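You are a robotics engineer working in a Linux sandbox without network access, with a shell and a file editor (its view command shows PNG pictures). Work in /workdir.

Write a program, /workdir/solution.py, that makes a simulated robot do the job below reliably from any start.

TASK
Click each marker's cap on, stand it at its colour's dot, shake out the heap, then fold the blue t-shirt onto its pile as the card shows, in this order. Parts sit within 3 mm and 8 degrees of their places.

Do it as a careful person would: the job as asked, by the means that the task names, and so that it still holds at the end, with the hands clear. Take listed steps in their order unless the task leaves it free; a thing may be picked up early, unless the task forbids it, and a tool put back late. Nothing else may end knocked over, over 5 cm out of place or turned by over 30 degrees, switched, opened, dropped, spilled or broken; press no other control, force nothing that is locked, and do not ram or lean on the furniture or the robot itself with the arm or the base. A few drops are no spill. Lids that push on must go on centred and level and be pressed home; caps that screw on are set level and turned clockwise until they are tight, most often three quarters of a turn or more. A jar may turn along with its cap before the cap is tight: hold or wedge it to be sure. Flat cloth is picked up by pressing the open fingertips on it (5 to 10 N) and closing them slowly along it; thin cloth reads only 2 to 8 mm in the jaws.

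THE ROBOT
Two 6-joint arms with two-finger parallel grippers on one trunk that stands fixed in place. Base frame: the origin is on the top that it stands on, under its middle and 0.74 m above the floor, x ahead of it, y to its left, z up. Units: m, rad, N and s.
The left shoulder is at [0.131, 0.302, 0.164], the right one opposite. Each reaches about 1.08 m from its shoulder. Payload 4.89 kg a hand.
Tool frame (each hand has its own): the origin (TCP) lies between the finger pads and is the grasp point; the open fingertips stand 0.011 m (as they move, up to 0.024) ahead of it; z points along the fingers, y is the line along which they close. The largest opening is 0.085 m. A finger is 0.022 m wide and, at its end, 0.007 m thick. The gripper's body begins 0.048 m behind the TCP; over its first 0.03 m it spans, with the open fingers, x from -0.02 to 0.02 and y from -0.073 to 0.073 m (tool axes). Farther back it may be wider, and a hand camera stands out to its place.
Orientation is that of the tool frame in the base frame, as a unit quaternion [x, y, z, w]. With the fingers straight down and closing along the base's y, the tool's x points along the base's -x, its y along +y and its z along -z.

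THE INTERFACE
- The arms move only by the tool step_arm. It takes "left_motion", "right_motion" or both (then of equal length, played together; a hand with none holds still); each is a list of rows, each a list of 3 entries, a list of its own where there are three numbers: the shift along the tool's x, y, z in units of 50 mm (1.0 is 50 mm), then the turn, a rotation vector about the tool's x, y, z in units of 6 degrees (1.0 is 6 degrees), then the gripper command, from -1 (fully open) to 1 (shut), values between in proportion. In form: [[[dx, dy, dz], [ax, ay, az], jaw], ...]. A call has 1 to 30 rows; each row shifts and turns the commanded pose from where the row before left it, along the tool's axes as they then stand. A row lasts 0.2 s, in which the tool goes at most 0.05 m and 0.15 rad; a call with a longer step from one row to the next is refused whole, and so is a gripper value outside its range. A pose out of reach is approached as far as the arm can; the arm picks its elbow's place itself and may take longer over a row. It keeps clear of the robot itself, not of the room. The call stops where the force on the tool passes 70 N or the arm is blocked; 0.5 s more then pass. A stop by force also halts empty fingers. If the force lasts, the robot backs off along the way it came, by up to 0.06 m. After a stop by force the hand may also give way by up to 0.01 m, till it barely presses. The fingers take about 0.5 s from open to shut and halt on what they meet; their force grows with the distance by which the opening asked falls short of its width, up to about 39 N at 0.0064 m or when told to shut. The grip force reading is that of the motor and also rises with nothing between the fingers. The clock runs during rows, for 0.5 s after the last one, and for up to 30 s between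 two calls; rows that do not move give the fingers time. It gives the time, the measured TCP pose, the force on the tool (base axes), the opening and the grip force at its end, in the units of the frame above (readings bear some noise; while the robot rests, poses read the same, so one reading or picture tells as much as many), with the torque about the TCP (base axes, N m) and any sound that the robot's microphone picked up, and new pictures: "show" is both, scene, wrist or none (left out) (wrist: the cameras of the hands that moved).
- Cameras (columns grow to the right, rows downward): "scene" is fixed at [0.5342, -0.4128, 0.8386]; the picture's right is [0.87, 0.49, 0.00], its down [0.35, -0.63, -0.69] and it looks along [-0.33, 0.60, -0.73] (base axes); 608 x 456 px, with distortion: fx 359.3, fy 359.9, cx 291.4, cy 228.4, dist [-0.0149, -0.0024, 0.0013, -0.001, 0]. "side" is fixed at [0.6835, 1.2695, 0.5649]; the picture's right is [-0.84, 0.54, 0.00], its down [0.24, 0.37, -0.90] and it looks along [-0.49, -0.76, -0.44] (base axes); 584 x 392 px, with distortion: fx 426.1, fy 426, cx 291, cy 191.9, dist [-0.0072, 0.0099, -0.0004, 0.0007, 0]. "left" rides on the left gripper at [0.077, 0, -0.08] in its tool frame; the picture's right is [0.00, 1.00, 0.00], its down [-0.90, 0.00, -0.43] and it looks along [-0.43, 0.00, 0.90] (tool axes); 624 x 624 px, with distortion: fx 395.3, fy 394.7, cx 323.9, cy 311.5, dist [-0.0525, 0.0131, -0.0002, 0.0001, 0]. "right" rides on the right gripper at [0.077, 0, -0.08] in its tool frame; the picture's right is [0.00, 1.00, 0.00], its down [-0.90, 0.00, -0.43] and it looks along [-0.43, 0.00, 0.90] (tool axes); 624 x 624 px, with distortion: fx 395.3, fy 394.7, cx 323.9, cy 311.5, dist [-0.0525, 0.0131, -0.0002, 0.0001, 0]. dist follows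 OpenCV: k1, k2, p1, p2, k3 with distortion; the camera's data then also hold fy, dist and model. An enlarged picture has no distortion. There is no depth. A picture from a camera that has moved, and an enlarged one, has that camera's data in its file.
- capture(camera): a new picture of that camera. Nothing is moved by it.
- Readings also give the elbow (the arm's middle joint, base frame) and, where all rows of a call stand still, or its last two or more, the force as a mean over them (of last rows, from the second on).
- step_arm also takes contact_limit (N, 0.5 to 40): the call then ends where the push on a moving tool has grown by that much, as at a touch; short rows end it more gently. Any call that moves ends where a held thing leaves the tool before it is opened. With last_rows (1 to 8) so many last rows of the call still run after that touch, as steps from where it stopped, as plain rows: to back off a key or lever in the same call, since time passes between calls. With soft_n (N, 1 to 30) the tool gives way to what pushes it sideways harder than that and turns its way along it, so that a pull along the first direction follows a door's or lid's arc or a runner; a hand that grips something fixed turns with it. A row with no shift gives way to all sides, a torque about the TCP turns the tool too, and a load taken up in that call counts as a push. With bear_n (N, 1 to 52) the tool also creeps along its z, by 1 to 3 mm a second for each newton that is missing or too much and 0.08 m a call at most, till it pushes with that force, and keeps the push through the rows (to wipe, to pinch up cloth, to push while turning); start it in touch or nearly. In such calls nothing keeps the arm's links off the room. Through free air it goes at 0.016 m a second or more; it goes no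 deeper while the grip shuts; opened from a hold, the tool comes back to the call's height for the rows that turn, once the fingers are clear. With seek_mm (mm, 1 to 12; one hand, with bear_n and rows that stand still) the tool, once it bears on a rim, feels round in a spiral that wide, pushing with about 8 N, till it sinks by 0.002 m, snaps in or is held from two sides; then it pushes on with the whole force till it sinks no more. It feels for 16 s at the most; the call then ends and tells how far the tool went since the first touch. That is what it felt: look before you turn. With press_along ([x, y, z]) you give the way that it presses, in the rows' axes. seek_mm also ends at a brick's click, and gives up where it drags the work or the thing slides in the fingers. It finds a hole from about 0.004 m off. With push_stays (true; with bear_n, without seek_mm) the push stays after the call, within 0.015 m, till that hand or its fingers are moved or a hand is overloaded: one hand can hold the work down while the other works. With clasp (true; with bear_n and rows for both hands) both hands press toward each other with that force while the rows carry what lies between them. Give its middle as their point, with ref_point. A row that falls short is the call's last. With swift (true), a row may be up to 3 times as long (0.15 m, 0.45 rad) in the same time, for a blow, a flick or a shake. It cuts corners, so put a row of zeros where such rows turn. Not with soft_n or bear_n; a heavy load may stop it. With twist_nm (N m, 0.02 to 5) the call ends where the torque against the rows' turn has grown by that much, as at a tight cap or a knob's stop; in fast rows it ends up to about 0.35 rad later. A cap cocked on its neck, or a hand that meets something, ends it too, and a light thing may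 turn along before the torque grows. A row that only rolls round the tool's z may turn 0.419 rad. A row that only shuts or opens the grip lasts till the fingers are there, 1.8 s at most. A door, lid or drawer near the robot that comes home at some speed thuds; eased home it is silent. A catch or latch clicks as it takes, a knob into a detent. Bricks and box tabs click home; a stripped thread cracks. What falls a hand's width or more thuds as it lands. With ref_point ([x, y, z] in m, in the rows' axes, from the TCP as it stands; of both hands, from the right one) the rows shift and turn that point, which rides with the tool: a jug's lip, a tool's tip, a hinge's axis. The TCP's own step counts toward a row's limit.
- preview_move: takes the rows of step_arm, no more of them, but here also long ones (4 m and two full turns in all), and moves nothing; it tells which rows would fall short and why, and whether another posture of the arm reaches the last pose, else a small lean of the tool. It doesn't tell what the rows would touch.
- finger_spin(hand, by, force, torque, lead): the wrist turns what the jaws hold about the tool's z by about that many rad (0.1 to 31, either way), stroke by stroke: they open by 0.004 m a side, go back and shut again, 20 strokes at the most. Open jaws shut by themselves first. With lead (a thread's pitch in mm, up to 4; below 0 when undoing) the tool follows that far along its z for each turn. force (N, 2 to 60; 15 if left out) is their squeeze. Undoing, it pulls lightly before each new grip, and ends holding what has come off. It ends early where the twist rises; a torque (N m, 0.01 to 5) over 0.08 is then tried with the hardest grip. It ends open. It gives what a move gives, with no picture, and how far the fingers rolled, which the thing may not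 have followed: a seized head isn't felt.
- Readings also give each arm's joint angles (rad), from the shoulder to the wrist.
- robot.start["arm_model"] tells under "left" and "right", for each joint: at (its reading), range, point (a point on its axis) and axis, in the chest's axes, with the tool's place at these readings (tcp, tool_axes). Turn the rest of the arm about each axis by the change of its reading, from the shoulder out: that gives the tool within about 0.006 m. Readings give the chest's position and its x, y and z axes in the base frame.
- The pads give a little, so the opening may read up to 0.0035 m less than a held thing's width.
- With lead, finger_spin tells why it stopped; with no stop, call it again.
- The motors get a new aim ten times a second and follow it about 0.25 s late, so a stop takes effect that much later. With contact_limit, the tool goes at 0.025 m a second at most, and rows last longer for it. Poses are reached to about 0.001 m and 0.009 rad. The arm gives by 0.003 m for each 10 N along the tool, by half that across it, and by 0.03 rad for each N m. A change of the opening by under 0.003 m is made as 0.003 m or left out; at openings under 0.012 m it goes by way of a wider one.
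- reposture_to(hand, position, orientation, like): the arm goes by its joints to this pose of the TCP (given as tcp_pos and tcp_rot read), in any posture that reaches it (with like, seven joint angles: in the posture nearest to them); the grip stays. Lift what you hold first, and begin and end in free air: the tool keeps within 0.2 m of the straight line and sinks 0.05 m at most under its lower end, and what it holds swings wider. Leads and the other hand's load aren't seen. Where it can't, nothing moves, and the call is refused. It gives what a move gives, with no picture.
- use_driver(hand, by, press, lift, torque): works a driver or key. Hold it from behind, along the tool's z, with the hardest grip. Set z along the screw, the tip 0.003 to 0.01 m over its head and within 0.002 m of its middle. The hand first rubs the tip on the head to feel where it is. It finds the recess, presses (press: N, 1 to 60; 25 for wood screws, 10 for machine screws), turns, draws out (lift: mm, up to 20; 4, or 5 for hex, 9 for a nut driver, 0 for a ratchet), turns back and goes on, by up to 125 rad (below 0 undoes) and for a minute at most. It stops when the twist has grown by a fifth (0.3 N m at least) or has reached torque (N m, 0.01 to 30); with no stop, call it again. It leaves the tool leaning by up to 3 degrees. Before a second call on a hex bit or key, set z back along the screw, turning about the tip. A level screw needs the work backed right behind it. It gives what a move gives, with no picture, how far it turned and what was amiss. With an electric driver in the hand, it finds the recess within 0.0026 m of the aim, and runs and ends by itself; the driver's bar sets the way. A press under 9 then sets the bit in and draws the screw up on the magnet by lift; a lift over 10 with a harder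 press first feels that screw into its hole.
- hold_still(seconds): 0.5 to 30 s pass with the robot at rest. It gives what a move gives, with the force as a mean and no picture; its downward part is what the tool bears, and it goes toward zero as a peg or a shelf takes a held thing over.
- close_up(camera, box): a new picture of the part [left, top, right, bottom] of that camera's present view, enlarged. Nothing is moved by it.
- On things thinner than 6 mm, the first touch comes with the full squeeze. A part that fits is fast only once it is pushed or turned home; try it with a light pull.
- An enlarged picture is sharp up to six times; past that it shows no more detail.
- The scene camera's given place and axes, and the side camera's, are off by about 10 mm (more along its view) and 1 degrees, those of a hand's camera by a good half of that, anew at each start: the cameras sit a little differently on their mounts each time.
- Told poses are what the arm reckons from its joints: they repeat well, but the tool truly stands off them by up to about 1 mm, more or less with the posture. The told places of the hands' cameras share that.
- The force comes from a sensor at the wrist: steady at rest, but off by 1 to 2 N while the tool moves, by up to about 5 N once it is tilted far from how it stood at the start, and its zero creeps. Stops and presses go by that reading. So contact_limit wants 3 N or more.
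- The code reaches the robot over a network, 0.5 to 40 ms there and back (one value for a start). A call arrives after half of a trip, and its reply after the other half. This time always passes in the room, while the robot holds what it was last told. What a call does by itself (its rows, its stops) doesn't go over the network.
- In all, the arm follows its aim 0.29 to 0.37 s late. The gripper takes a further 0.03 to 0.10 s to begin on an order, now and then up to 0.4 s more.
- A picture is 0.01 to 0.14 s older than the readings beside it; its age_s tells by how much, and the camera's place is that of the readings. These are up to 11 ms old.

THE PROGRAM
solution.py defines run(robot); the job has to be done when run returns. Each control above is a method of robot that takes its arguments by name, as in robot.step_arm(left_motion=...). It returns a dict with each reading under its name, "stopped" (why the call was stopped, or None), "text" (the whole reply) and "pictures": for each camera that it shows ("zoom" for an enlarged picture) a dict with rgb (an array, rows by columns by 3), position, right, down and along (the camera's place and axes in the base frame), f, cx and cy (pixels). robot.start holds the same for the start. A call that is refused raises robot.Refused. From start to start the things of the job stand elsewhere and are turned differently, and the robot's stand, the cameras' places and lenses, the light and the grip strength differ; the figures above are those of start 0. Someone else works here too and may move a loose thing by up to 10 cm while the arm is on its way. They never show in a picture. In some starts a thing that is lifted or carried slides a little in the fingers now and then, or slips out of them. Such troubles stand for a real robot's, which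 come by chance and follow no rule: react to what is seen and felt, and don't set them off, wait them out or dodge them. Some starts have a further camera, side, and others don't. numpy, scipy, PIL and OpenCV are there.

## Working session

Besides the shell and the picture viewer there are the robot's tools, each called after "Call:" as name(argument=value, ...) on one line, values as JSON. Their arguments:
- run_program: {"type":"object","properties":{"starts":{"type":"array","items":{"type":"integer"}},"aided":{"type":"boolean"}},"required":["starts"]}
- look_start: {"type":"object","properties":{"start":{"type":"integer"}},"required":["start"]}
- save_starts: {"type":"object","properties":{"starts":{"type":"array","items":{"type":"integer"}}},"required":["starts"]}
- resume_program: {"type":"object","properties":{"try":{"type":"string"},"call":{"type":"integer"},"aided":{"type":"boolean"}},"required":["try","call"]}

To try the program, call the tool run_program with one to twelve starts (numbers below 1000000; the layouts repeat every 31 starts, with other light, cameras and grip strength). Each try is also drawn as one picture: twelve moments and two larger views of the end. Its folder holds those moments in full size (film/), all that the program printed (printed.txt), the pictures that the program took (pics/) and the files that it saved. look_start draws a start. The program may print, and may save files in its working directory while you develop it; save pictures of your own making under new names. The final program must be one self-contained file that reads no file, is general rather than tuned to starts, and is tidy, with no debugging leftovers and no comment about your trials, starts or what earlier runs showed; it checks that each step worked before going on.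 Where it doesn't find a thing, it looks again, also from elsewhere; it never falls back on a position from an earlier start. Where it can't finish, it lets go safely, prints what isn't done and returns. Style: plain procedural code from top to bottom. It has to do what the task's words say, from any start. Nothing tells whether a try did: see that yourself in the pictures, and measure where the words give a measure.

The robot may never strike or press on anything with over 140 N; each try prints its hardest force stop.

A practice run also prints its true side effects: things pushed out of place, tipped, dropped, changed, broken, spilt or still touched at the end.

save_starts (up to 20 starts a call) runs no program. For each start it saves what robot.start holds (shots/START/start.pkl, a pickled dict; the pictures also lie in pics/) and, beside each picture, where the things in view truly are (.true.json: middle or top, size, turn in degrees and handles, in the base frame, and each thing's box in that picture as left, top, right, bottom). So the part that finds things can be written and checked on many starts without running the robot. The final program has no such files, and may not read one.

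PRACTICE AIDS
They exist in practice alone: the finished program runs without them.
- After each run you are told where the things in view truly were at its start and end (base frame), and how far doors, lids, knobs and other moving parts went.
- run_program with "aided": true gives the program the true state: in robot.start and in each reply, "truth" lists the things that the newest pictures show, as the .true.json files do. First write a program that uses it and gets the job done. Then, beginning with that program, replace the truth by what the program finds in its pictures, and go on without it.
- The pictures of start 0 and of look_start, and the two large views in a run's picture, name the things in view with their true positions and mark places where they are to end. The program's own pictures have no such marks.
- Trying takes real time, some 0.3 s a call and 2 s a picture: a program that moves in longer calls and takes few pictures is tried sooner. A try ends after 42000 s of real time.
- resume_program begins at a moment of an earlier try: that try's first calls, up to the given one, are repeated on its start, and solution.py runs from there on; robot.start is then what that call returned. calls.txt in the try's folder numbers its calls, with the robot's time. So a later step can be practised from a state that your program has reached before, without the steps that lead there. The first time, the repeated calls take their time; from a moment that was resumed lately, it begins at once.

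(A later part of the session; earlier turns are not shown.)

Call:
run_program(starts=[39,40,56,49,32,52], aided=true)

```text
start 39: the program ran to its end; ended at 242 s after 121 calls; force stops 0; side effects: none; picture: runs/014_start39/film.png
truly, at the start (base frame, m): red marker middle [0.34, -0.021, 0.017], turned 104.0 degrees; yellow marker middle [0.45, -0.021, 0.017], turned 104.0 degrees; green marker middle [0.285, -0.021, 0.017], turned 104.0 degrees; purple marker middle [0.395, -0.021, 0.017], turned 104.0 degrees; red marker cap middle [0.195, -0.006, 0.019], turned 179.0 degrees; yellow marker cap middle [0.107, 0.014, 0.019], turned -2.0 degrees; green marker cap middle [0.231, -0.048, 0.019], turned 180.0 degrees; purple marker cap middle [0.062, -0.045, 0.01], turned 178.0 degrees; blue t-shirt middle [-0.023, 1.049, -0.005], its own corners (two of the hem, then the upper outer ends) [[-0.032, 0.969, -0.038], [-0.046, 1.046, -0.039], [0.077, 1.06, -0.039], [-0.099, 0.993, -0.037]], the middle of its top edge [0.035, 1.139, -0.038], 17% lying open; folded blue t-shirt middle [0.35, 0.181, 0.04], turned 91.0 degrees; folded blue t-shirt middle [0.342, 0.176, 0.019], turned 89.0 degrees; class board middle [0.285, 0.098, 0.011], turned 90.0 degrees
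truly, at the end (base frame, m): red marker middle [0.342, -0.02, 0.018], turned -90.0 degrees; yellow marker middle [0.45, -0.018, 0.018], turned -90.0 degrees; green marker middle [0.285, -0.019, 0.018], turned -90.0 degrees; purple marker middle [0.395, -0.021, 0.017], turned 106.0 degrees; red marker cap middle [0.342, 0.035, 0.019], turned 0.0 degrees; yellow marker cap middle [0.449, 0.038, 0.019], turned -180.0 degrees; green marker cap middle [0.285, 0.036, 0.019], turned 0.0 degrees; purple marker cap middle [0.062, -0.045, 0.01], turned 178.0 degrees; blue t-shirt middle [-0.023, 1.049, -0.005], its own corners (two of the hem, then the upper outer ends) [[-0.032, 0.969, -0.038], [-0.046, 1.046, -0.039], [0.077, 1.06, -0.039], [-0.099, 0.993, -0.037]], the middle of its top edge [0.035, 1.139, -0.038], 17% lying open; marker block middle [0.127, 0.119, 0.029], turned 90.0 degrees; class board middle [0.285, 0.098, 0.011], turned 90.0 degrees; folded blue t-shirt middle [0.342, 0.176, 0.019], turned 89.0 degrees; folded blue t-shirt middle [0.35, 0.181, 0.04], turned 91.0 degrees; folding card middle [-0.18, 0.252, 0.133], turned 90.0 degrees

start 40: the program ran to its end; ended at 351 s after 201 calls; force stops 0; side effects: none; picture: runs/014_start40/film.png
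truly, at the start (base frame, m): red marker middle [0.34, -0.021, 0.017], turned 104.0 degrees; yellow marker middle [0.45, -0.021, 0.017], turned 104.0 degrees; green marker middle [0.285, -0.021, 0.017], turned 104.0 degrees; purple marker middle [0.395, -0.021, 0.017], turned 104.0 degrees; red marker cap middle [0.183, -0.016, 0.018], turned -169.0 degrees; yellow marker cap middle [0.026, 0.076, 0.01], turned -1.0 degrees; green marker cap middle [0.237, -0.048, 0.018], turned 147.0 degrees; purple marker cap middle [0.092, -0.055, 0.018], turned 51.0 degrees; blue t-shirt middle [-0.003, 1.051, -0.005], its own corners (two of the hem, then the upper outer ends) [[-0.005, 0.971, -0.038], [-0.026, 1.046, -0.039], [0.095, 1.071, -0.039], [-0.074, 0.989, -0.037]], the middle of its top edge [0.046, 1.146, -0.038], 17% lying open; folded blue t-shirt middle [0.35, 0.181, 0.04], turned 91.0 degrees; folded blue t-shirt middle [0.342, 0.176, 0.019], turned 89.0 degrees; class board middle [0.285, 0.098, 0.011], turned 90.0 degrees
truly, at the end (base frame, m): red marker middle [0.335, -0.023, 0.018], turned -85.0 degrees; yellow marker middle [0.452, -0.021, 0.018], turned -91.0 degrees; green marker middle [0.285, -0.021, 0.018], turned -174.0 degrees; purple marker middle [0.394, -0.022, 0.018], turned -91.0 degrees; red marker cap middle [0.331, 0.034, 0.018], turned -179.0 degrees; yellow marker cap middle [0.452, 0.034, 0.019], turned -1.0 degrees; green marker cap middle [0.285, 0.034, 0.018], turned -180.0 degrees; purple marker cap middle [0.394, 0.033, 0.019], turned 180.0 degrees; blue t-shirt middle [-0.003, 1.051, -0.005], its own corners (two of the hem, then the upper outer ends) [[-0.005, 0.971, -0.038], [-0.026, 1.046, -0.039], [0.095, 1.071, -0.039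], [-0.074, 0.989, -0.037]], the middle of its top edge [0.046, 1.146, -0.038], 17% lying open; marker block middle [0.127, 0.119, 0.029], turned 90.0 degrees; class board middle [0.285, 0.098, 0.011], turned 90.0 degrees; folded blue t-shirt middle [0.342, 0.176, 0.019], turned 89.0 degrees; folded blue t-shirt middle [0.35, 0.181, 0.04], turned 91.0 degrees; folding card middle [-0.198, 0.187, 0.133], turned 91.0 degrees

start 56: the program ran to its end; ended at 250 s after 140 calls; force stops 0; side effects: none; picture: runs/014_start56/film.png
truly, at the start (base frame, m): red marker middle [0.34, -0.221, 0.017], turned 104.0 degrees; yellow marker middle [0.45, -0.221, 0.017], turned 104.0 degrees; green marker middle [0.285, -0.221, 0.017], turned 104.0 degrees; purple marker middle [0.395, -0.221, 0.017], turned 104.0 degrees; red marker cap middle [0.175, -0.143, 0.019], turned -168.0 degrees; yellow marker cap middle [0.111, -0.16, 0.019], turned 159.0 degrees; green marker cap middle [0.244, -0.24, 0.019], turned -137.0 degrees; purple marker cap middle [0.155, -0.34, 0.009], turned -123.0 degrees; blue t-shirt middle [0.058, 0.838, -0.005], its own corners (two of the hem, then the upper outer ends) [[0.047, 0.758, -0.038], [0.035, 0.835, -0.039], [0.157, 0.846, -0.039], [-0.02, 0.783, -0.037]], the middle of its top edge [0.117, 0.925, -0.038], 18% lying open; folded blue t-shirt middle [0.35, -0.019, 0.04], turned 91.0 degrees; folded blue t-shirt middle [0.342, -0.024, 0.019], turned 89.0 degrees; class board middle [0.285, -0.102, 0.011], turned 90.0 degrees; marker block middle [0.127, 0.008, 0.029], turned 90.0 degrees
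truly, at the end (base frame, m): red marker middle [0.341, -0.223, 0.018], turned -88.0 degrees; yellow marker middle [0.451, -0.22, 0.018], turned -92.0 degrees; green marker middle [0.285, -0.221, 0.018], turned -90.0 degrees; purple marker middle [0.395, -0.221, 0.017], turned 101.0 degrees; red marker cap middle [0.341, -0.168, 0.019], turned 180.0 degrees; yellow marker cap middle [0.452, -0.165, 0.019], turned 179.0 degrees; green marker cap middle [0.285, -0.165, 0.019], turned -180.0 degrees; purple marker cap middle [0.155, -0.34, 0.009], turned -123.0 degrees; blue t-shirt middle [0.058, 0.838, -0.005], its own corners (two of the hem, then the upper outer ends) [[0.047, 0.758, -0.038], [0.035, 0.835, -0.039], [0.157, 0.846, -0.039], [-0.02, 0.783, -0.037]], the middle of its top edge [0.117, 0.925, -0.038], 18% lying open; folded blue t-shirt middle [0.342, -0.021, 0.019], turned 88.0 degrees; class board middle [0.285, -0.102, 0.011], turned 90.0 degrees; marker block middle [0.127, 0.008, 0.029], turned 90.0 degrees; folded blue t-shirt middle [0.394, 0.093, 0.036], turned 51.0 degrees; rag middle [0.099, 1.064, -0.015], its own corners [[0.035, 1.041, -0.032], [0.099, 0.982, -0.021], [0.046, 1.025, 0.019], [0.112, 1.176, -0.039]], 21% lying open

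start 49: the program ran to its end; ended at 328 s after 162 calls; force stops 0; side effects: none; picture: runs/014_start49/film.png
truly, at the start (base frame, m): red marker middle [0.34, -0.121, 0.017], turned 104.0 degrees; yellow marker middle [0.45, -0.121, 0.017], turned 104.0 degrees; green marker middle [0.285, -0.121, 0.017], turned 104.0 degrees; purple marker middle [0.395, -0.121, 0.017], turned 104.0 degrees; red marker cap middle [0.21, -0.082, 0.03], turned -90.0 degrees; yellow marker cap middle [0.166, -0.029, 0.019], turned -170.0 degrees; green marker cap middle [0.228, -0.137, 0.019], turned 143.0 degrees; purple marker cap middle [0.028, -0.169, 0.01], turned 28.0 degrees; blue t-shirt middle [0.014, 0.958, -0.005], its own corners (two of the hem, then the upper outer ends) [[0.008, 0.877, -0.038], [-0.009, 0.954, -0.039], [0.113, 0.973, -0.039], [-0.06, 0.899, -0.037]], the middle of its top edge [0.068, 1.049, -0.038], 17% lying open; folded blue t-shirt middle [0.35, 0.081, 0.04], turned 91.0 degrees; folded blue t-shirt middle [0.342, 0.076, 0.019], turned 89.0 degrees; class board middle [0.285, -0.002, 0.011], turned 90.0 degrees; marker block middle [0.127, 0.108, 0.029], turned 90.0 degrees
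truly, at the end (base frame, m): red marker middle [0.34, -0.122, 0.018], turned -90.0 degrees; yellow marker middle [0.449, -0.12, 0.018], turned -90.0 degrees; green marker middle [0.285, -0.12, 0.018], turned -90.0 degrees; purple marker middle [0.395, -0.121, 0.018], turned -25.0 degrees; red marker cap middle [0.34, -0.067, 0.019], turned -1.0 degrees; yellow marker cap middle [0.449, -0.065, 0.019], turned 1.0 degrees; green marker cap middle [0.286, -0.065, 0.019], turned 180.0 degrees; purple marker cap middle [0.395, -0.065, 0.018], turned 180.0 degrees; blue t-shirt middle [0.014, 0.958, -0.005], its own corners (two of the hem, then the upper outer ends) [[0.008, 0.877, -0.038], [-0.009, 0.954, -0.039], [0.113, 0.973, -0.039], [-0.06, 0.899, -0.037]], the middle of its top edge [0.068, 1.049, -0.038], 17% lying open; folded blue t-shirt middle [0.382, 0.103, 0.04], turned 109.0 degrees; folded blue t-shirt middle [0.36, 0.074, 0.019], turned 102.0 degrees; class board middle [0.285, -0.002, 0.011], turned 90.0 degrees; marker block middle [0.127, 0.062, 0.029], turned 90.0 degrees

start 32: the program ran to its end; ended at 327 s after 172 calls; force stops 0; side effects: none; picture: runs/014_start32/film.png
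truly, at the start (base frame, m): red marker middle [0.34, -0.121, 0.017], turned 104.0 degrees; yellow marker middle [0.45, -0.121, 0.017], turned 104.0 degrees; green marker middle [0.285, -0.121, 0.017], turned 104.0 degrees; purple marker middle [0.395, -0.121, 0.017], turned 104.0 degrees; red marker cap middle [0.175, -0.004, 0.018], turned 82.0 degrees; yellow marker cap middle [0.137, -0.036, 0.018], turned -166.0 degrees; green marker cap middle [0.228, -0.165, 0.019], turned 161.0 degrees; purple marker cap middle [0.03, -0.103, 0.01], turned -60.0 degrees; blue t-shirt middle [0.052, 0.956, -0.005], its own corners (two of the hem, then the upper outer ends) [[0.037, 0.877, -0.038], [0.029, 0.954, -0.039], [0.152, 0.96, -0.039], [-0.028, 0.905, -0.037]], the middle of its top edge [0.116, 1.041, -0.038], 17% lying open; folded blue t-shirt middle [0.35, 0.081, 0.04], turned 91.0 degrees; folded blue t-shirt middle [0.342, 0.076, 0.019], turned 89.0 degrees; class board middle [0.285, -0.002, 0.011], turned 90.0 degrees
truly, at the end (base frame, m): red marker middle [0.342, -0.12, 0.018], turned -9.0 degrees; yellow marker middle [0.45, -0.122, 0.018], turned -91.0 degrees; green marker middle [0.286, -0.121, 0.018], turned -91.0 degrees; purple marker middle [0.396, -0.12, 0.018], turned -90.0 degrees; red marker cap middle [0.342, -0.065, 0.018], turned 0.0 degrees; yellow marker cap middle [0.45, -0.067, 0.019], turned -180.0 degrees; green marker cap middle [0.286, -0.065, 0.019], turned 179.0 degrees; purple marker cap middle [0.397, -0.065, 0.019], turned 0.0 degrees; blue t-shirt middle [0.052, 0.956, -0.005], its own corners (two of the hem, then the upper outer ends) [[0.037, 0.877, -0.038], [0.029, 0.954, -0.039], [0.152, 0.96, -0.039], [-0.028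, 0.905, -0.037]], the middle of its top edge [0.116, 1.041, -0.038], 17% lying open; folded blue t-shirt middle [0.35, 0.081, 0.04], turned 91.0 degrees; folded blue t-shirt middle [0.342, 0.076, 0.019], turned 89.0 degrees; class board middle [0.285, -0.002, 0.011], turned 90.0 degrees; marker block middle [0.127, 0.062, 0.029], turned 90.0 degrees

start 52: the program ran to its end; ended at 279 s after 156 calls; force stops 0; side effects: none; picture: runs/014_start52/film.png
truly, at the start (base frame, m): red marker middle [0.34, -0.221, 0.017], turned 105.0 degrees; yellow marker middle [0.45, -0.221, 0.017], turned 105.0 degrees; green marker middle [0.285, -0.221, 0.017], turned 105.0 degrees; purple marker middle [0.395, -0.221, 0.017], turned 105.0 degrees; red marker cap middle [0.192, -0.212, 0.019], turned 143.0 degrees; yellow marker cap middle [0.101, -0.113, 0.019], turned 103.0 degrees; green marker cap middle [0.193, -0.274, 0.019], turned 59.0 degrees; purple marker cap middle [0.079, -0.29, 0.017], turned -152.0 degrees; blue t-shirt middle [0.068, 0.851, -0.005], its own corners (two of the hem, then the upper outer ends) [[0.064, 0.77, -0.038], [0.045, 0.846, -0.039], [0.166, 0.868, -0.039], [-0.005, 0.79, -0.037]], the middle of its top edge [0.119, 0.944, -0.038], 17% lying open; folded blue t-shirt middle [0.35, -0.019, 0.04], turned 91.0 degrees; folded blue t-shirt middle [0.342, -0.024, 0.019], turned 89.0 degrees; class board middle [0.285, -0.102, 0.011], turned 90.0 degrees; marker block middle [0.127, 0.008, 0.029], turned 90.0 degrees
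truly, at the end (base frame, m): red marker middle [0.341, -0.221, 0.018], turned -13.0 degrees; yellow marker middle [0.452, -0.22, 0.018], turned -90.0 degrees; green marker middle [0.286, -0.22, 0.018], turned -90.0 degrees; purple marker middle [0.395, -0.221, 0.017], turned 103.0 degrees; red marker cap middle [0.341, -0.166, 0.018], turned -180.0 degrees; yellow marker cap middle [0.452, -0.165, 0.019], turned 0.0 degrees; green marker cap middle [0.286, -0.165, 0.019], turned 179.0 degrees; purple marker cap middle [0.079, -0.29, 0.017], turned -152.0 degrees; blue t-shirt middle [0.068, 0.851, -0.005], its own corners (two of the hem, then the upper outer ends) [[0.064, 0.77, -0.038], [0.045, 0.846, -0.039], [0.166, 0.868, -0.039], [-0.005, 0.79, -0.037]], the middle of its top edge [0.119, 0.944, -0.038], 17% lying open; folded blue t-shirt middle [0.35, -0.019, 0.04], turned 91.0 degrees; folded blue t-shirt middle [0.342, -0.024, 0.019], turned 89.0 degrees; class board middle [0.285, -0.102, 0.011], turned 90.0 degrees
```

```bash
cd /workdir; for s in 39 40 56 49 32 52; do echo == $s; grep -E 'PUSH|STUCK|CRASH|Error|##|not there|^room|at block|gripped|slid' runs/014_start$s/log.txt | grep -v 'heard: snap' | sed -E 's/wall=[0-9]+ //; s/\| l \[[^|]*//' | cut -c1-260; done
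```

```text
== 39
PUSH red 37.4 14/-13N -0.1 19/-17N 0.1 24/-22N -0.7 24/-22N -6.0SNAP
PUSH yellow 37.9 13/-13N 2.6 19/-18N 1.7SNAP
PUSH green 37.9 13/-14N -0.0 19/-20N -0.9SNAP
STUCK the purple cap can't be reached
room 0.02194728221740674 0.020411085795927163
[at block] t=234.4 | r [0.127, 0.131, 0.03] F[-0.4, 0.7, -0.1] w0.0853
[gripped] t=235.7 | r [0.127, 0.132, 0.031] F[0.1, 1.4, -0.2] w0.0680
[slid] t=240.2 | r [0.127, 0.041, 0.031] F[-0.6, 2.1, -0.3] w0.0680
CRASH Traceback (most recent call last):
== 40
PUSH red 34.5 -0/-1N 12.5 -1/-1N 10.2 -0/-1N 8.6 -1/-1N 6.5 -0/-2N 5.0 -0/-1N 2.7 4/-6N 3.0 6/-7N 3.0 10/-11N 2.4 13/-14N 2.8 16/-16N 2.3 19/-20N 1.8
PUSH yellow 35.2 3/-3N 0.9 5/-5N 0.8 9/-9N 0.8 13/-12N 0.9 14/-14N 0.6 18/-18N -0.0 22/-21N 0.3 24/-24N 0.2 26/-26N -0.6SNAP
PUSH green 34.9 3/-4N 0.2 6/-7N 0.0 10/-10N 0.0 12/-13N -0.1 14/-14N -0.1 18/-18N -0.3 21/-21N -0.2 23/-24N -1.3SNAP
PUSH purple 34.2 1/-1N 4.9 1/-0N 2.9 1/0N 0.7 1/0N -1.5 4/-2N -2.4 6/-5N -2.0 10/-9N -2.2 13/-11N -2.7 16/-14N -3.5SNAP
room 0.02267296187048491 0.020963084410432823
[at block] t=343.4 | r [0.126, 0.131, 0.032] F[0.9, 0.7, 1.7] w0.0852
[gripped] t=344.4 | r [0.126, 0.132, 0.032] F[0.6, 1.3, 1.4] w0.0680
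[slid] t=348.9 | r [0.127, 0.041, 0.032] F[0.8, 2.6, 1.7] w0.0680
CRASH Traceback (most recent call last):
== 56
PUSH red 43.4 4/-0N -0.8 8/-4N -1.1 12/-8N -1.0 14/-10N -1.5 17/-13N -2.1SNAP
PUSH yellow 43.1 6/-4N 2.0 9/-7N 1.9 13/-10N 1.9 16/-14N 1.7 20/-18N 1.6 24/-22N 1.7 28/-26N 1.4 31/-28N 0.6SNAP
PUSH green 43.5 4/-2N 1.8 8/-7N 1.4 12/-10N 1.6 16/-14N 1.3 20/-18N 1.2 23/-21N 1.1 26/-24N 0.4SNAP
STUCK the purple cap can't be reached
room -0.06872103386904183 -0.08302981928571573
   ## step_arm right hand out of reach, approached as far as the arm can: row 16 (row 16: the arm would meet the robot's body; short by 0.005 m and 0.017 rad) [[-0.001, 0.798, 0.301, -0.575, 0.818, 0.002, 0.001], [0.27, -0.265, 0.1, -0.238, 0.955, 0.173, 0.042
   ## step_arm right hand out of reach, approached as far as the arm can: row 1 (row 1: the arm would meet the robot's body; short by 0.01 m and 0.035 rad) [[-0.001, 0.798, 0.301, -0.575, 0.818, 0.001, 0.002], [0.27, -0.265, 0.1, -0.238, 0.955, 0.174, 0.041]]
[at block] t=240.8 | r [0.27, -0.265, 0.1] F[1.1, -0.3, 0.0] w0.0853
[gripped] t=241.8 | r [0.27, -0.265, 0.1] F[0.9, -0.3, 0.1] w0.0640
   ## step_arm right hand out of reach, approached as far as the arm can: row 1 (row 1: the arm would meet the robot's body; short by 0.005 m and 0.035 rad) [[-0.001, 0.798, 0.301, -0.575, 0.818, 0.001, 0.002], [0.27, -0.265, 0.1, -0.238, 0.955, 0.174, 0.041]]
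   ## step_arm right hand out of reach, approached as far as the arm can: row 2 (row 2: the arm would meet the robot's body; short by 0.005 m and 0.035 rad) [[-0.001, 0.798, 0.301, -0.575, 0.818, 0.001, 0.002], [0.269, -0.261, 0.099, -0.246, 0.953, 0.173, 0.04
[slid] t=243.8 | r [0.269, -0.261, 0.099] F[1.4, -0.3, 0.2] w0.0640
   ## step_arm right hand out of reach, approached as far as the arm can: row 4 (row 4: the arm would meet the robot's body; short by 0.009 m and 0.14 rad) [[-0.001, 0.798, 0.301, -0.575, 0.818, 0.001, 0.002], [0.269, -0.276, 0.119, -0.416, 0.881, 0.194, 0.113
== 49
PUSH red 36.7 5/-5N 1.2 19/-18N 1.0 25/-25N 0.7 30/-29N 0.5 34/-34N -0.8SNAP
PUSH yellow 35.9 14/-13N 1.3 19/-18N 0.5 23/-22N -0.1SNAP
PUSH green 35.4 11/-11N -0.4SNAP
PUSH purple 36.2 14/-12N 0.8 18/-17N 0.7 23/-21N -0.3SNAP
room 0.022076445695584982 -0.05296939719023053
[at block] t=318.2 | r [0.127, 0.031, 0.031] F[0.3, -0.2, 1.8] w0.0853
[gripped] t=319.2 | r [0.127, 0.031, 0.031] F[0.7, -0.8, 1.4] w0.0679
   ## step_arm right hand out of reach, approached as far as the arm can: row 10 (row 10: the arm would meet the robot's body; short by 0.004 m and 0.0 rad) [[-0.0, 0.799, 0.298, -0.573, 0.819, -0.001, 0.003], [0.127, -0.015, 0.031, 0.674, -0.674, -0.215, -0.2
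[slid] t=321.9 | r [0.127, -0.015, 0.031] F[1.1, -0.6, 1.5] w0.0679
   ## step_arm right hand out of reach, approached as far as the arm can: row 1 (row 1: the arm would meet the robot's body; short by 0.035 m and 0.0 rad) [[-0.0, 0.799, 0.298, -0.573, 0.819, -0.001, 0.003], [0.127, -0.015, 0.031, 0.675, -0.674, -0.21, -0.214]
== 32
PUSH red 42.4 4/-6N 0.8 8/-9N 0.5 11/-12N 0.6 14/-16N 0.3 16/-19N 0.3 19/-21N -0.4SNAP
PUSH yellow 42.5 6/-5N 1.7 10/-10N 1.4 14/-12N 1.0 16/-15N 1.2 20/-18N 0.2SNAP
PUSH green 43.0 3/-2N 0.4 7/-6N 0.2 10/-9N 0.3 12/-11N -0.3 14/-13N -1.1SNAP
PUSH purple 42.4 2/-1N 4.0 5/-3N 3.5 8/-6N 3.4 11/-8N 3.2 13/-11N 3.3 16/-13N 2.0SNAP
room 0.022273331879471173 -0.05198624246103467
[at block] t=317.1 | r [0.127, 0.033, 0.031] F[0.9, -0.8, -0.5] w0.0851
[gripped] t=318.2 | r [0.127, 0.032, 0.031] F[1.1, -0.2, -0.8] w0.0680
   ## step_arm right hand out of reach, approached as far as the arm can: row 11 (row 11: the arm would meet the robot's body; short by 0.005 m and 0.0 rad) [[-0.002, 0.798, 0.299, -0.575, 0.818, 0.0, 0.002], [0.127, -0.014, 0.031, 0.677, -0.672, -0.213, -0.21
[slid] t=321.1 | r [0.127, -0.014, 0.031] F[0.2, 0.3, -0.5] w0.0680
   ## step_arm right hand out of reach, approached as far as the arm can: row 1 (row 1: the arm would meet the robot's body; short by 0.035 m and 0.0 rad) [[-0.002, 0.798, 0.299, -0.575, 0.818, 0.0, 0.002], [0.127, -0.014, 0.031, 0.677, -0.672, -0.213, -0.212]
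== 52
PUSH red 33.0 3/-1N 1.5 6/-5N 1.7 10/-9N 1.5 13/-12N 1.3 18/-17N 1.4 21/-20N 1.1 24/-23N 0.9 28/-26N 1.0 29/-28N -0.2SNAP
PUSH yellow 32.5 2/-5N 0.0 6/-7N -0.2 8/-10N -0.1 10/-13N -0.5 13/-15N -0.9 15/-17N -1.3SNAP
PUSH green 32.4 2/-4N 0.3 5/-7N -0.0 8/-10N -0.8 10/-13N -0.8 14/-16N -0.6 16/-19N -0.7 20/-22N -1.5SNAP
CRASH Traceback (most recent call last):
KeyError: ('purple', 'cap')
```

View /workdir/runs/014_start56/film.png

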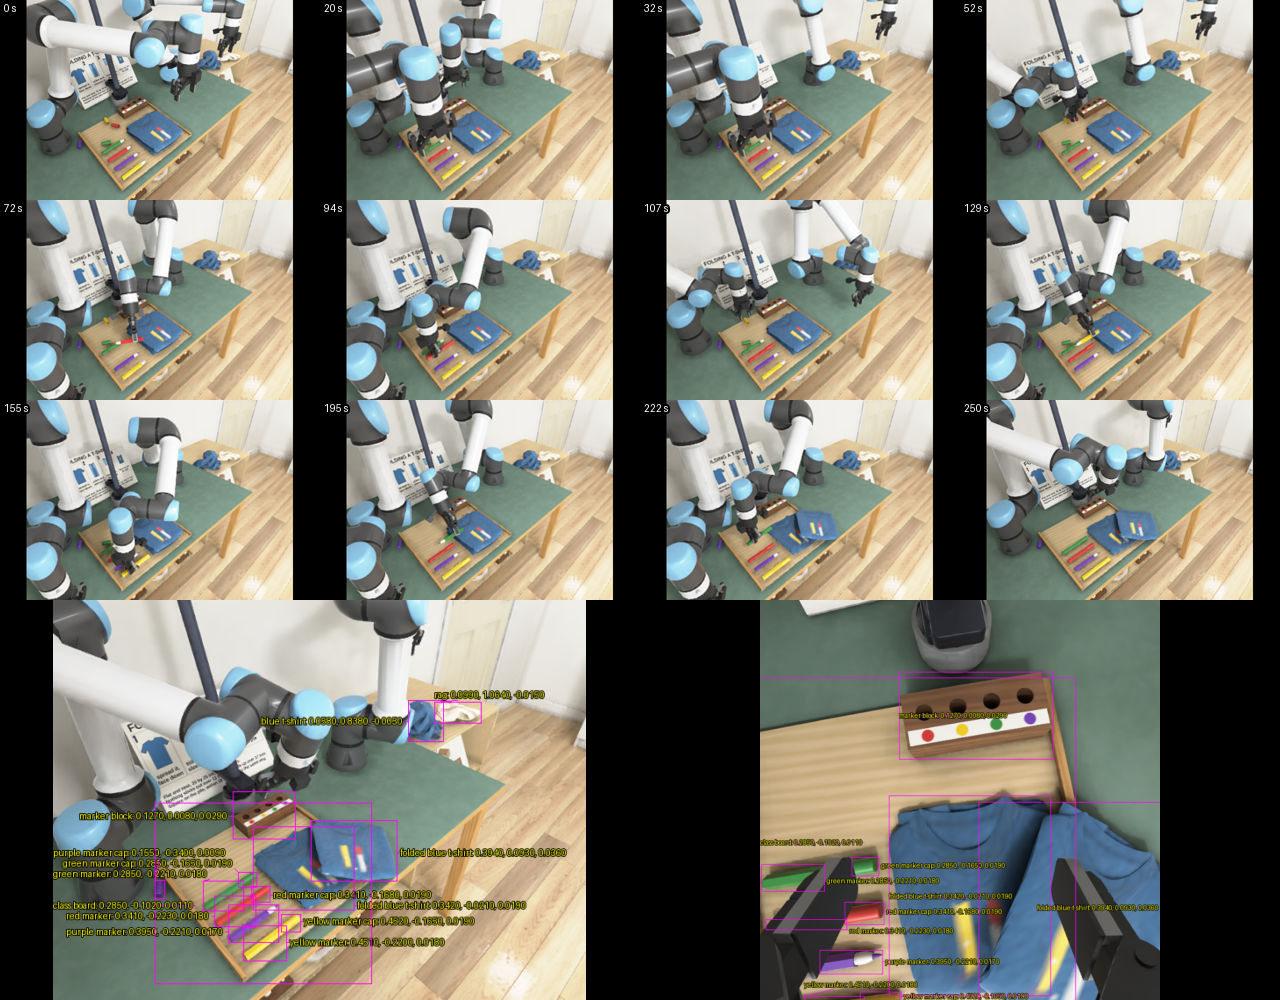

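```bash
cd /workdir && ls && wc -l src/* && cat src/base.py src/kin.py
```

```text
dry.py
drym.py
fake.py
geo.py
mk.sh
off.py
pics
runs
shots
solution.py
src
start0
stats.py
t1.py
t2.py
t3.py
t4.py
t5.py
t6.py
t7.py
tmp
tools.py
vis.py
  138 src/base.py
  112 src/cam.py
  149 src/cloth.py
   76 src/dbg.py
  125 src/kin.py
   67 src/kin_old.py
  296 src/markers.py
   96 src/rods.py
   20 src/x1.py
   18 src/x2.py
   52 src/x3.py
   48 src/x4.py
  134 src/x5.py
   17 src/y1.py
   17 src/y2.py
   39 src/y3.py
   92 src/z1.py
 1496 total
import itertools
import math
import numpy as np
import cv2
from scipy import ndimage
from scipy.optimize import least_squares
from scipy.spatial.transform import Rotation as Rot

HANDS = ("left", "right")
X, Y, Z = np.eye(3)
DEG = math.pi / 180
OTHER = {"left": "right", "right": "left"}
OPEN = 0.085
ARM_BASE = np.array([0.06, -0.42, 0.164])
CAMERA = np.array([0.077, 0.0, -0.08])
COLOURS = ("red", "yellow", "green", "purple")
BLOCK_TOP = 0.049
S = {}


class Stuck(Exception):
    pass


def unit(v):
    v = np.asarray(v, float)
    return v / max(np.linalg.norm(v), 1e-12)


def vec(x, y, z):
    return np.array([x, y, z], float)


def at(p, z):
    return vec(p[0], p[1], z)


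def flat(angle):
    return vec(math.cos(angle), math.sin(angle), 0)


def spin(axis, angle):
    return cv2.Rodrigues(unit(axis) * angle)[0]


def frame(z, y):
    z = unit(z)
    y = np.asarray(y, float)
    y = unit(y - z * (y @ z))
    return np.column_stack([np.cross(y, z), y, z])


def tool(heading=0.0, tilt=0.0):
    """Fingers leaning from straight down toward the heading (degrees); the camera rides on the heading's side."""
    return spin(Z, heading * DEG) @ spin(Y, -tilt * DEG) @ frame(-Z, -Y)


def begin(robot):
    S.update(robot=robot, last=robot.start, rods={}, laid={}, shift=np.zeros(3), jaw={h: -1.0 for h in HANDS}, mount={h: np.zeros(6) for h in HANDS},
             table=np.array([[-0.28, -0.53], [0.52, 0.95]]))
    S["block moved"] = np.zeros(3)


def call(name, **kw):
    reply = getattr(S["robot"], name)(**kw)
    if "left_tcp_pos" in reply:
        S["last"] = reply
    return reply


def pose(hand):
    r = S["last"]
    return np.array(r[hand + "_tcp_pos"], float), Rot.from_quat(r[hand + "_tcp_rot"]).as_matrix()


def opening(hand):
    return S["last"][hand + "_gripper_width"]


def force(hand):
    return np.array(S["last"][hand + "_contact_force"], float)


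def jaw_of(width):
    return float(np.clip(1 - 2 * width / OPEN, -1, 1))


def tip_ahead(width):
    return float(np.interp(width, [0, 0.02, 0.04, 0.06, OPEN], [0.0235, 0.024, 0.022, 0.018, 0.010]))


def line(a, b, n):
    (p, R), (q, Q) = a[:2], b[:2]
    w = Rot.from_matrix(R.T @ Q).as_rotvec()
    return [(p + (q - p) * k / n, R @ Rot.from_rotvec(w * k / n).as_matrix(), *b[2:]) for k in range(1, n + 1)]


def rows_between(a, b, step, turn):
    return int(max(1, math.ceil(np.linalg.norm(b[0] - a[0]) / step), math.ceil(Rot.from_matrix(a[1].T @ b[1]).magnitude() / turn)))


def play(paths, **kw):
    count = max(len(p) for p in paths.values())
    rows = {}
    for hand, path in paths.items():
        path = list(path) + [path[-1]] * (count - len(path))
        p, R = pose(hand)
        rows[hand] = []
        for q, Q, *width in path:
            if width:
                S["jaw"][hand] = jaw_of(width[0])
            rows[hand].append([(R.T @ (q - p) / 0.05).tolist(), (Rot.from_matrix(R.T @ Q).as_rotvec() / (6 * DEG)).tolist(), S["jaw"][hand]])
            p, R = q, Q
    for i in range(0, count, 30):
        reply = call("step_arm", **{h + "_motion": r[i:i + 30] for h, r in rows.items()}, **kw)
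        if reply["stopped"]:
            print("stopped:", reply["stopped"])
            break
    return reply


def through(stops, step=0.048, turn=0.145):
    """Rows for both hands through a list of stops; each stop maps hands to (place, axes[, opening])."""
    hands = [h for h in HANDS if any(h in s for s in stops)]
    now = {h: pose(h) for h in hands}
    paths = {h: [] for h in hands}
    for stop in stops:
        goal = {h: (np.array(stop[h][0], float), *stop[h][1:]) if h in stop else now[h][:2] for h in hands}
        n = max(rows_between(now[h], goal[h], stop.get("step", step), turn) for h in hands)
        for h in hands:
            paths[h] += line(now[h], goal[h], max(n, stop.get("rows", 1)))
        now = goal
    return paths


def go(*stops, step=0.048, turn=0.145, **kw):
    goal = {h: kw.pop(h) for h in HANDS if h in kw}
    return play(through(list(stops) or [goal], step, turn), **kw)


FIXED = np.array([[[0.085, -0.217, 0], [0.485, 0.213, 0.009]], [[0.083, -0.217, 0], [0.487, -0.206, 0.021]], [[0.083, 0.202, 0], [0.487, 0.213, 0.021]],
                  [[0.093, 0.023, 0], [0.161, 0.193, BLOCK_TOP]], [[0.22, -0.032, 0], [0.475, 0.19, 0.052]]])


def arm(hand, p, R):
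    """The arm's posture for this tool pose: its last joint's angle, its margin to the joint limits, and spheres that cover it."""
    mirror = vec(1, 1 if hand == "right" else -1, 1)
    x, z = R[:, 0] * mirror, R[:, 2] * mirror
    wrist = p * mirror - 0.242 * z
    to = wrist - ARM_BASE
    swing = math.atan2(to[1], to[0]) - math.asin(min(1.0, 0.134 / math.hypot(to[0], to[1])))
    out, side = flat(swing), flat(swing + math.pi / 2)
    link = unit(np.cross(z, side))
    knuckle = wrist - 0.1 * link
    far, high = (knuckle - ARM_BASE) @ out, knuckle[2] - ARM_BASE[2]
    bend = math.acos(np.clip((far ** 2 + high ** 2 - 0.425 ** 2 - 0.392 ** 2) / (2 * 0.425 * 0.392), -1, 1))
    lift = math.atan2(far, high) - math.atan2(0.392 * math.sin(bend), 0.425 + 0.392 * math.cos(bend))
    pitch = lift + bend + math.atan2(link[2], link @ out)
    roll = math.atan2(x @ np.cross(link, z), -x @ link)
    margin = min(bend - 0.3, 2.8 - bend, lift + 1.6, pitch + 1.1, 4.7 - pitch, math.acos(abs(z @ side)) - 0.3, 3.0 - abs(roll))
    elbow = ARM_BASE + 0.425 * (math.sin(lift) * out + math.cos(lift) * Z)
    rods = [(ARM_BASE + 0.06 * side, ARM_BASE + 0.16 * side, 0.066, 3), (ARM_BASE + 0.138 * side, elbow + 0.138 * side, 0.055, 8),
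            (elbow, elbow + 0.15 * side, 0.064, 4), (elbow, knuckle - 0.127 * side, 0.046, 9), (knuckle - 0.147 * side, knuckle, 0.046, 4),
            (knuckle - 0.02 * link, wrist, 0.046, 4), (wrist - 0.02 * z, wrist + 0.152 * z, 0.044, 6),
            (p * mirror + 0.05 * x - 0.10 * z, p * mirror + 0.08 * x - 0.09 * z, 0.028, 2)]
    middles = np.vstack([a + (b - a) * np.linspace(0, 1, n)[:, None] for a, b, _, n in rods]) * mirror
    return roll * mirror[1], margin, middles, np.repeat([r for _, _, r, _ in rods], [n for _, _, _, n in rods])


def hand_balls(p, R, width):
    """Spheres that cover the fingers, the gripper's body and its camera."""
    tip, half = tip_ahead(width), width / 2
    finger = [(x * (0.011 - r), half + r, tip - back, r) for back, r in [(0.0036, 0.0036), (0.011, 0.004), (0.02, 0.006), (0.032, 0.008)] for x in (-1, 0, 1)]
    finger += [(0, half + 0.016, tip - 0.05, 0.014), (0, 0.04 + 0.3 * half, -0.055, 0.02), (0, 0.02, -0.07, 0.022)]
    balls = np.array(finger + [(x, -y, z, r) for x, y, z, r in finger] + [(0, 0, -0.11, 0.044), (0, 0, -0.16, 0.044), (0.08, 0, -0.09, 0.028), (0.05, 0, -0.10, 0.025)])
    return p + balls[:, :3] @ R.T, balls[:, 3]


def clutter(centres, radii, but=(), tall=False):
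    """How far these spheres keep from the table and from what is on it, or only from the tall things."""
    boxes = FIXED + S["shift"]
    boxes[3] += S["block moved"]
    outside = np.maximum(boxes[None, :, 0] - centres[:, None], centres[:, None] - boxes[None, :, 1])
    far = [(np.linalg.norm(np.maximum(outside, 0), axis=2) + np.minimum(outside.max(2), 0)).min(1)]
    if not tall:
        far += [centres[:, 2], np.hypot(centres[:, 0], centres[:, 1]) - np.where(centres[:, 2] < 0.14, 0.056, 0.03),
                np.hypot(centres[:, 0] - ARM_BASE[0], np.abs(centres[:, 1]) + ARM_BASE[1]) - 0.08]
    for key, rod in S["rods"].items():
        if key not in but and (rod["kind"] == "standing" or not tall):
            reach = rod["length"] / 2 - 0.005
            along = np.clip((centres - rod["centre"]) @ rod["axis"], -reach, reach + 0.03 * (rod["kind"] == "marker"))
            far.append(np.linalg.norm(centres - rod["centre"] - along[:, None] * rod["axis"], axis=1) - 0.01)
    return float((np.min(far, axis=0) - radii).min())


def gaps(hand, p, R):
    """How far the arm, with the tool at this pose, keeps from its limits, the walls, the table, the things on it and the robot's fixed parts."""
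    _, margin, c, r = arm(hand, p, R)
    low, high = S["table"]
    bases = np.hypot(np.hypot(c[20:, 0] - ARM_BASE[0], np.abs(c[20:, 1]) + ARM_BASE[1]), np.maximum(c[20:, 2] - 0.17, 0))
    return {"limits": margin / 2, "back wall": (c[:, 0] - r).min() - low[0], "side wall": (c[:, 1] - r).min() - low[1],
            "table": (c[:, 2] - r + 0.04 * (c[:, 1] > high[1] + r)).min(), "things": clutter(c, r, tall=True),
            "mast": (np.hypot(c[:, 0], c[:, 1]) - r - np.where(c[:, 2] - r / 2 < 0.12, 0.055, 0.028)).min(),
            "itself": (np.linalg.norm(c[24:, None] - c[None, :11], axis=2) - r[24:, None] - r[None, :11]).min(),
            "bases": (bases - r[20:] - 0.07).min()}


def apart(one, two):
    (c, r), (d, s) = one, two
    return (np.linalg.norm(c[:, None] - d[None], axis=2) - r[:, None] - s[None]).min() - 0.01


def room(hand, p, R, other=None):
    between = apart(arm(hand, p, R)[2:], arm(OTHER[hand], *(other or pose(OTHER[hand]))[:2])[2:])
    return min(between, *gaps(hand, p, R).values())


def sweep(hand, a, b, n):
    """n poses from a to b on a straight line; the tool rolls the way round that its last joint allows."""
    (p, R), (q, Q) = a[:2], b[:2]
    first, last = arm(hand, p, R)[0], arm(hand, q, Q)[0]
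    lean = np.cross(R[:, 2], Q[:, 2])
    angle = math.atan2(np.linalg.norm(lean), R[:, 2] @ Q[:, 2])
    poses = []
    for t in np.arange(1, n + 1) / n:
        place, axes = p + (q - p) * t, spin(lean, angle * t) @ R
        poses.append((place, axes @ spin(Z, first + (last - first) * t - arm(hand, place, axes)[0]), *b[2:]))
    return poses


def route(hand, stops):
    """Rows through the stops, short enough for the tool's speed."""
    path, now = [], pose(hand)
    for stop in stops:
        n = rows_between(now, stop, 0.048, 0.14)
        while True:
            leg = sweep(hand, now, stop, n)
            if all(rows_between(a, b, 0.049, 0.148) == 1 for a, b in zip([now] + leg, leg)) or n > 90:
                break
            n += max(1, n // 4)
        path, now = path + leg, stop
    return path


def travel(hand, p, R, *width, high=0.0):
    """Through free air to a pose: straight if there is room, else by the roomiest way round."""
    start, goal = pose(hand), (np.array(p, float), R, *width)
    first = [(at(start[0], high), start[1])] if start[0][2] < high - 0.002 else []
    last = [(at(p, high), R, *width), goal] if p[2] < high - 0.002 else [goal]
    sign = 1 if hand == "left" else -1
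    z = max(high, start[0][2], p[2])
    detours = [[]] + [[(vec(x, y * sign, z + up), tool(180, 0))] for x, y, up in
                      [(0.42, 0.2, 0), (0.45, 0.42, 0), (0.42, 0.0, 0), (0.38, 0.7, 0), (0.45, 0.25, 0.12)]]
    enough = min(0.015, room(hand, *start) - 0.003, room(hand, p, R) - 0.003)
    best = (-np.inf, None)
    for detour in detours:
        path = route(hand, first + detour + last)
        best = max(best, (min(room(hand, q, Q) for q, Q, *_ in path[::2]), path), key=lambda b: b[0])
        if best[0] >= enough:
            break
    if best[0] < enough - 0.015:
        raise Stuck(f"the {hand} arm finds no free way")
    return play({hand: best[1]})
```

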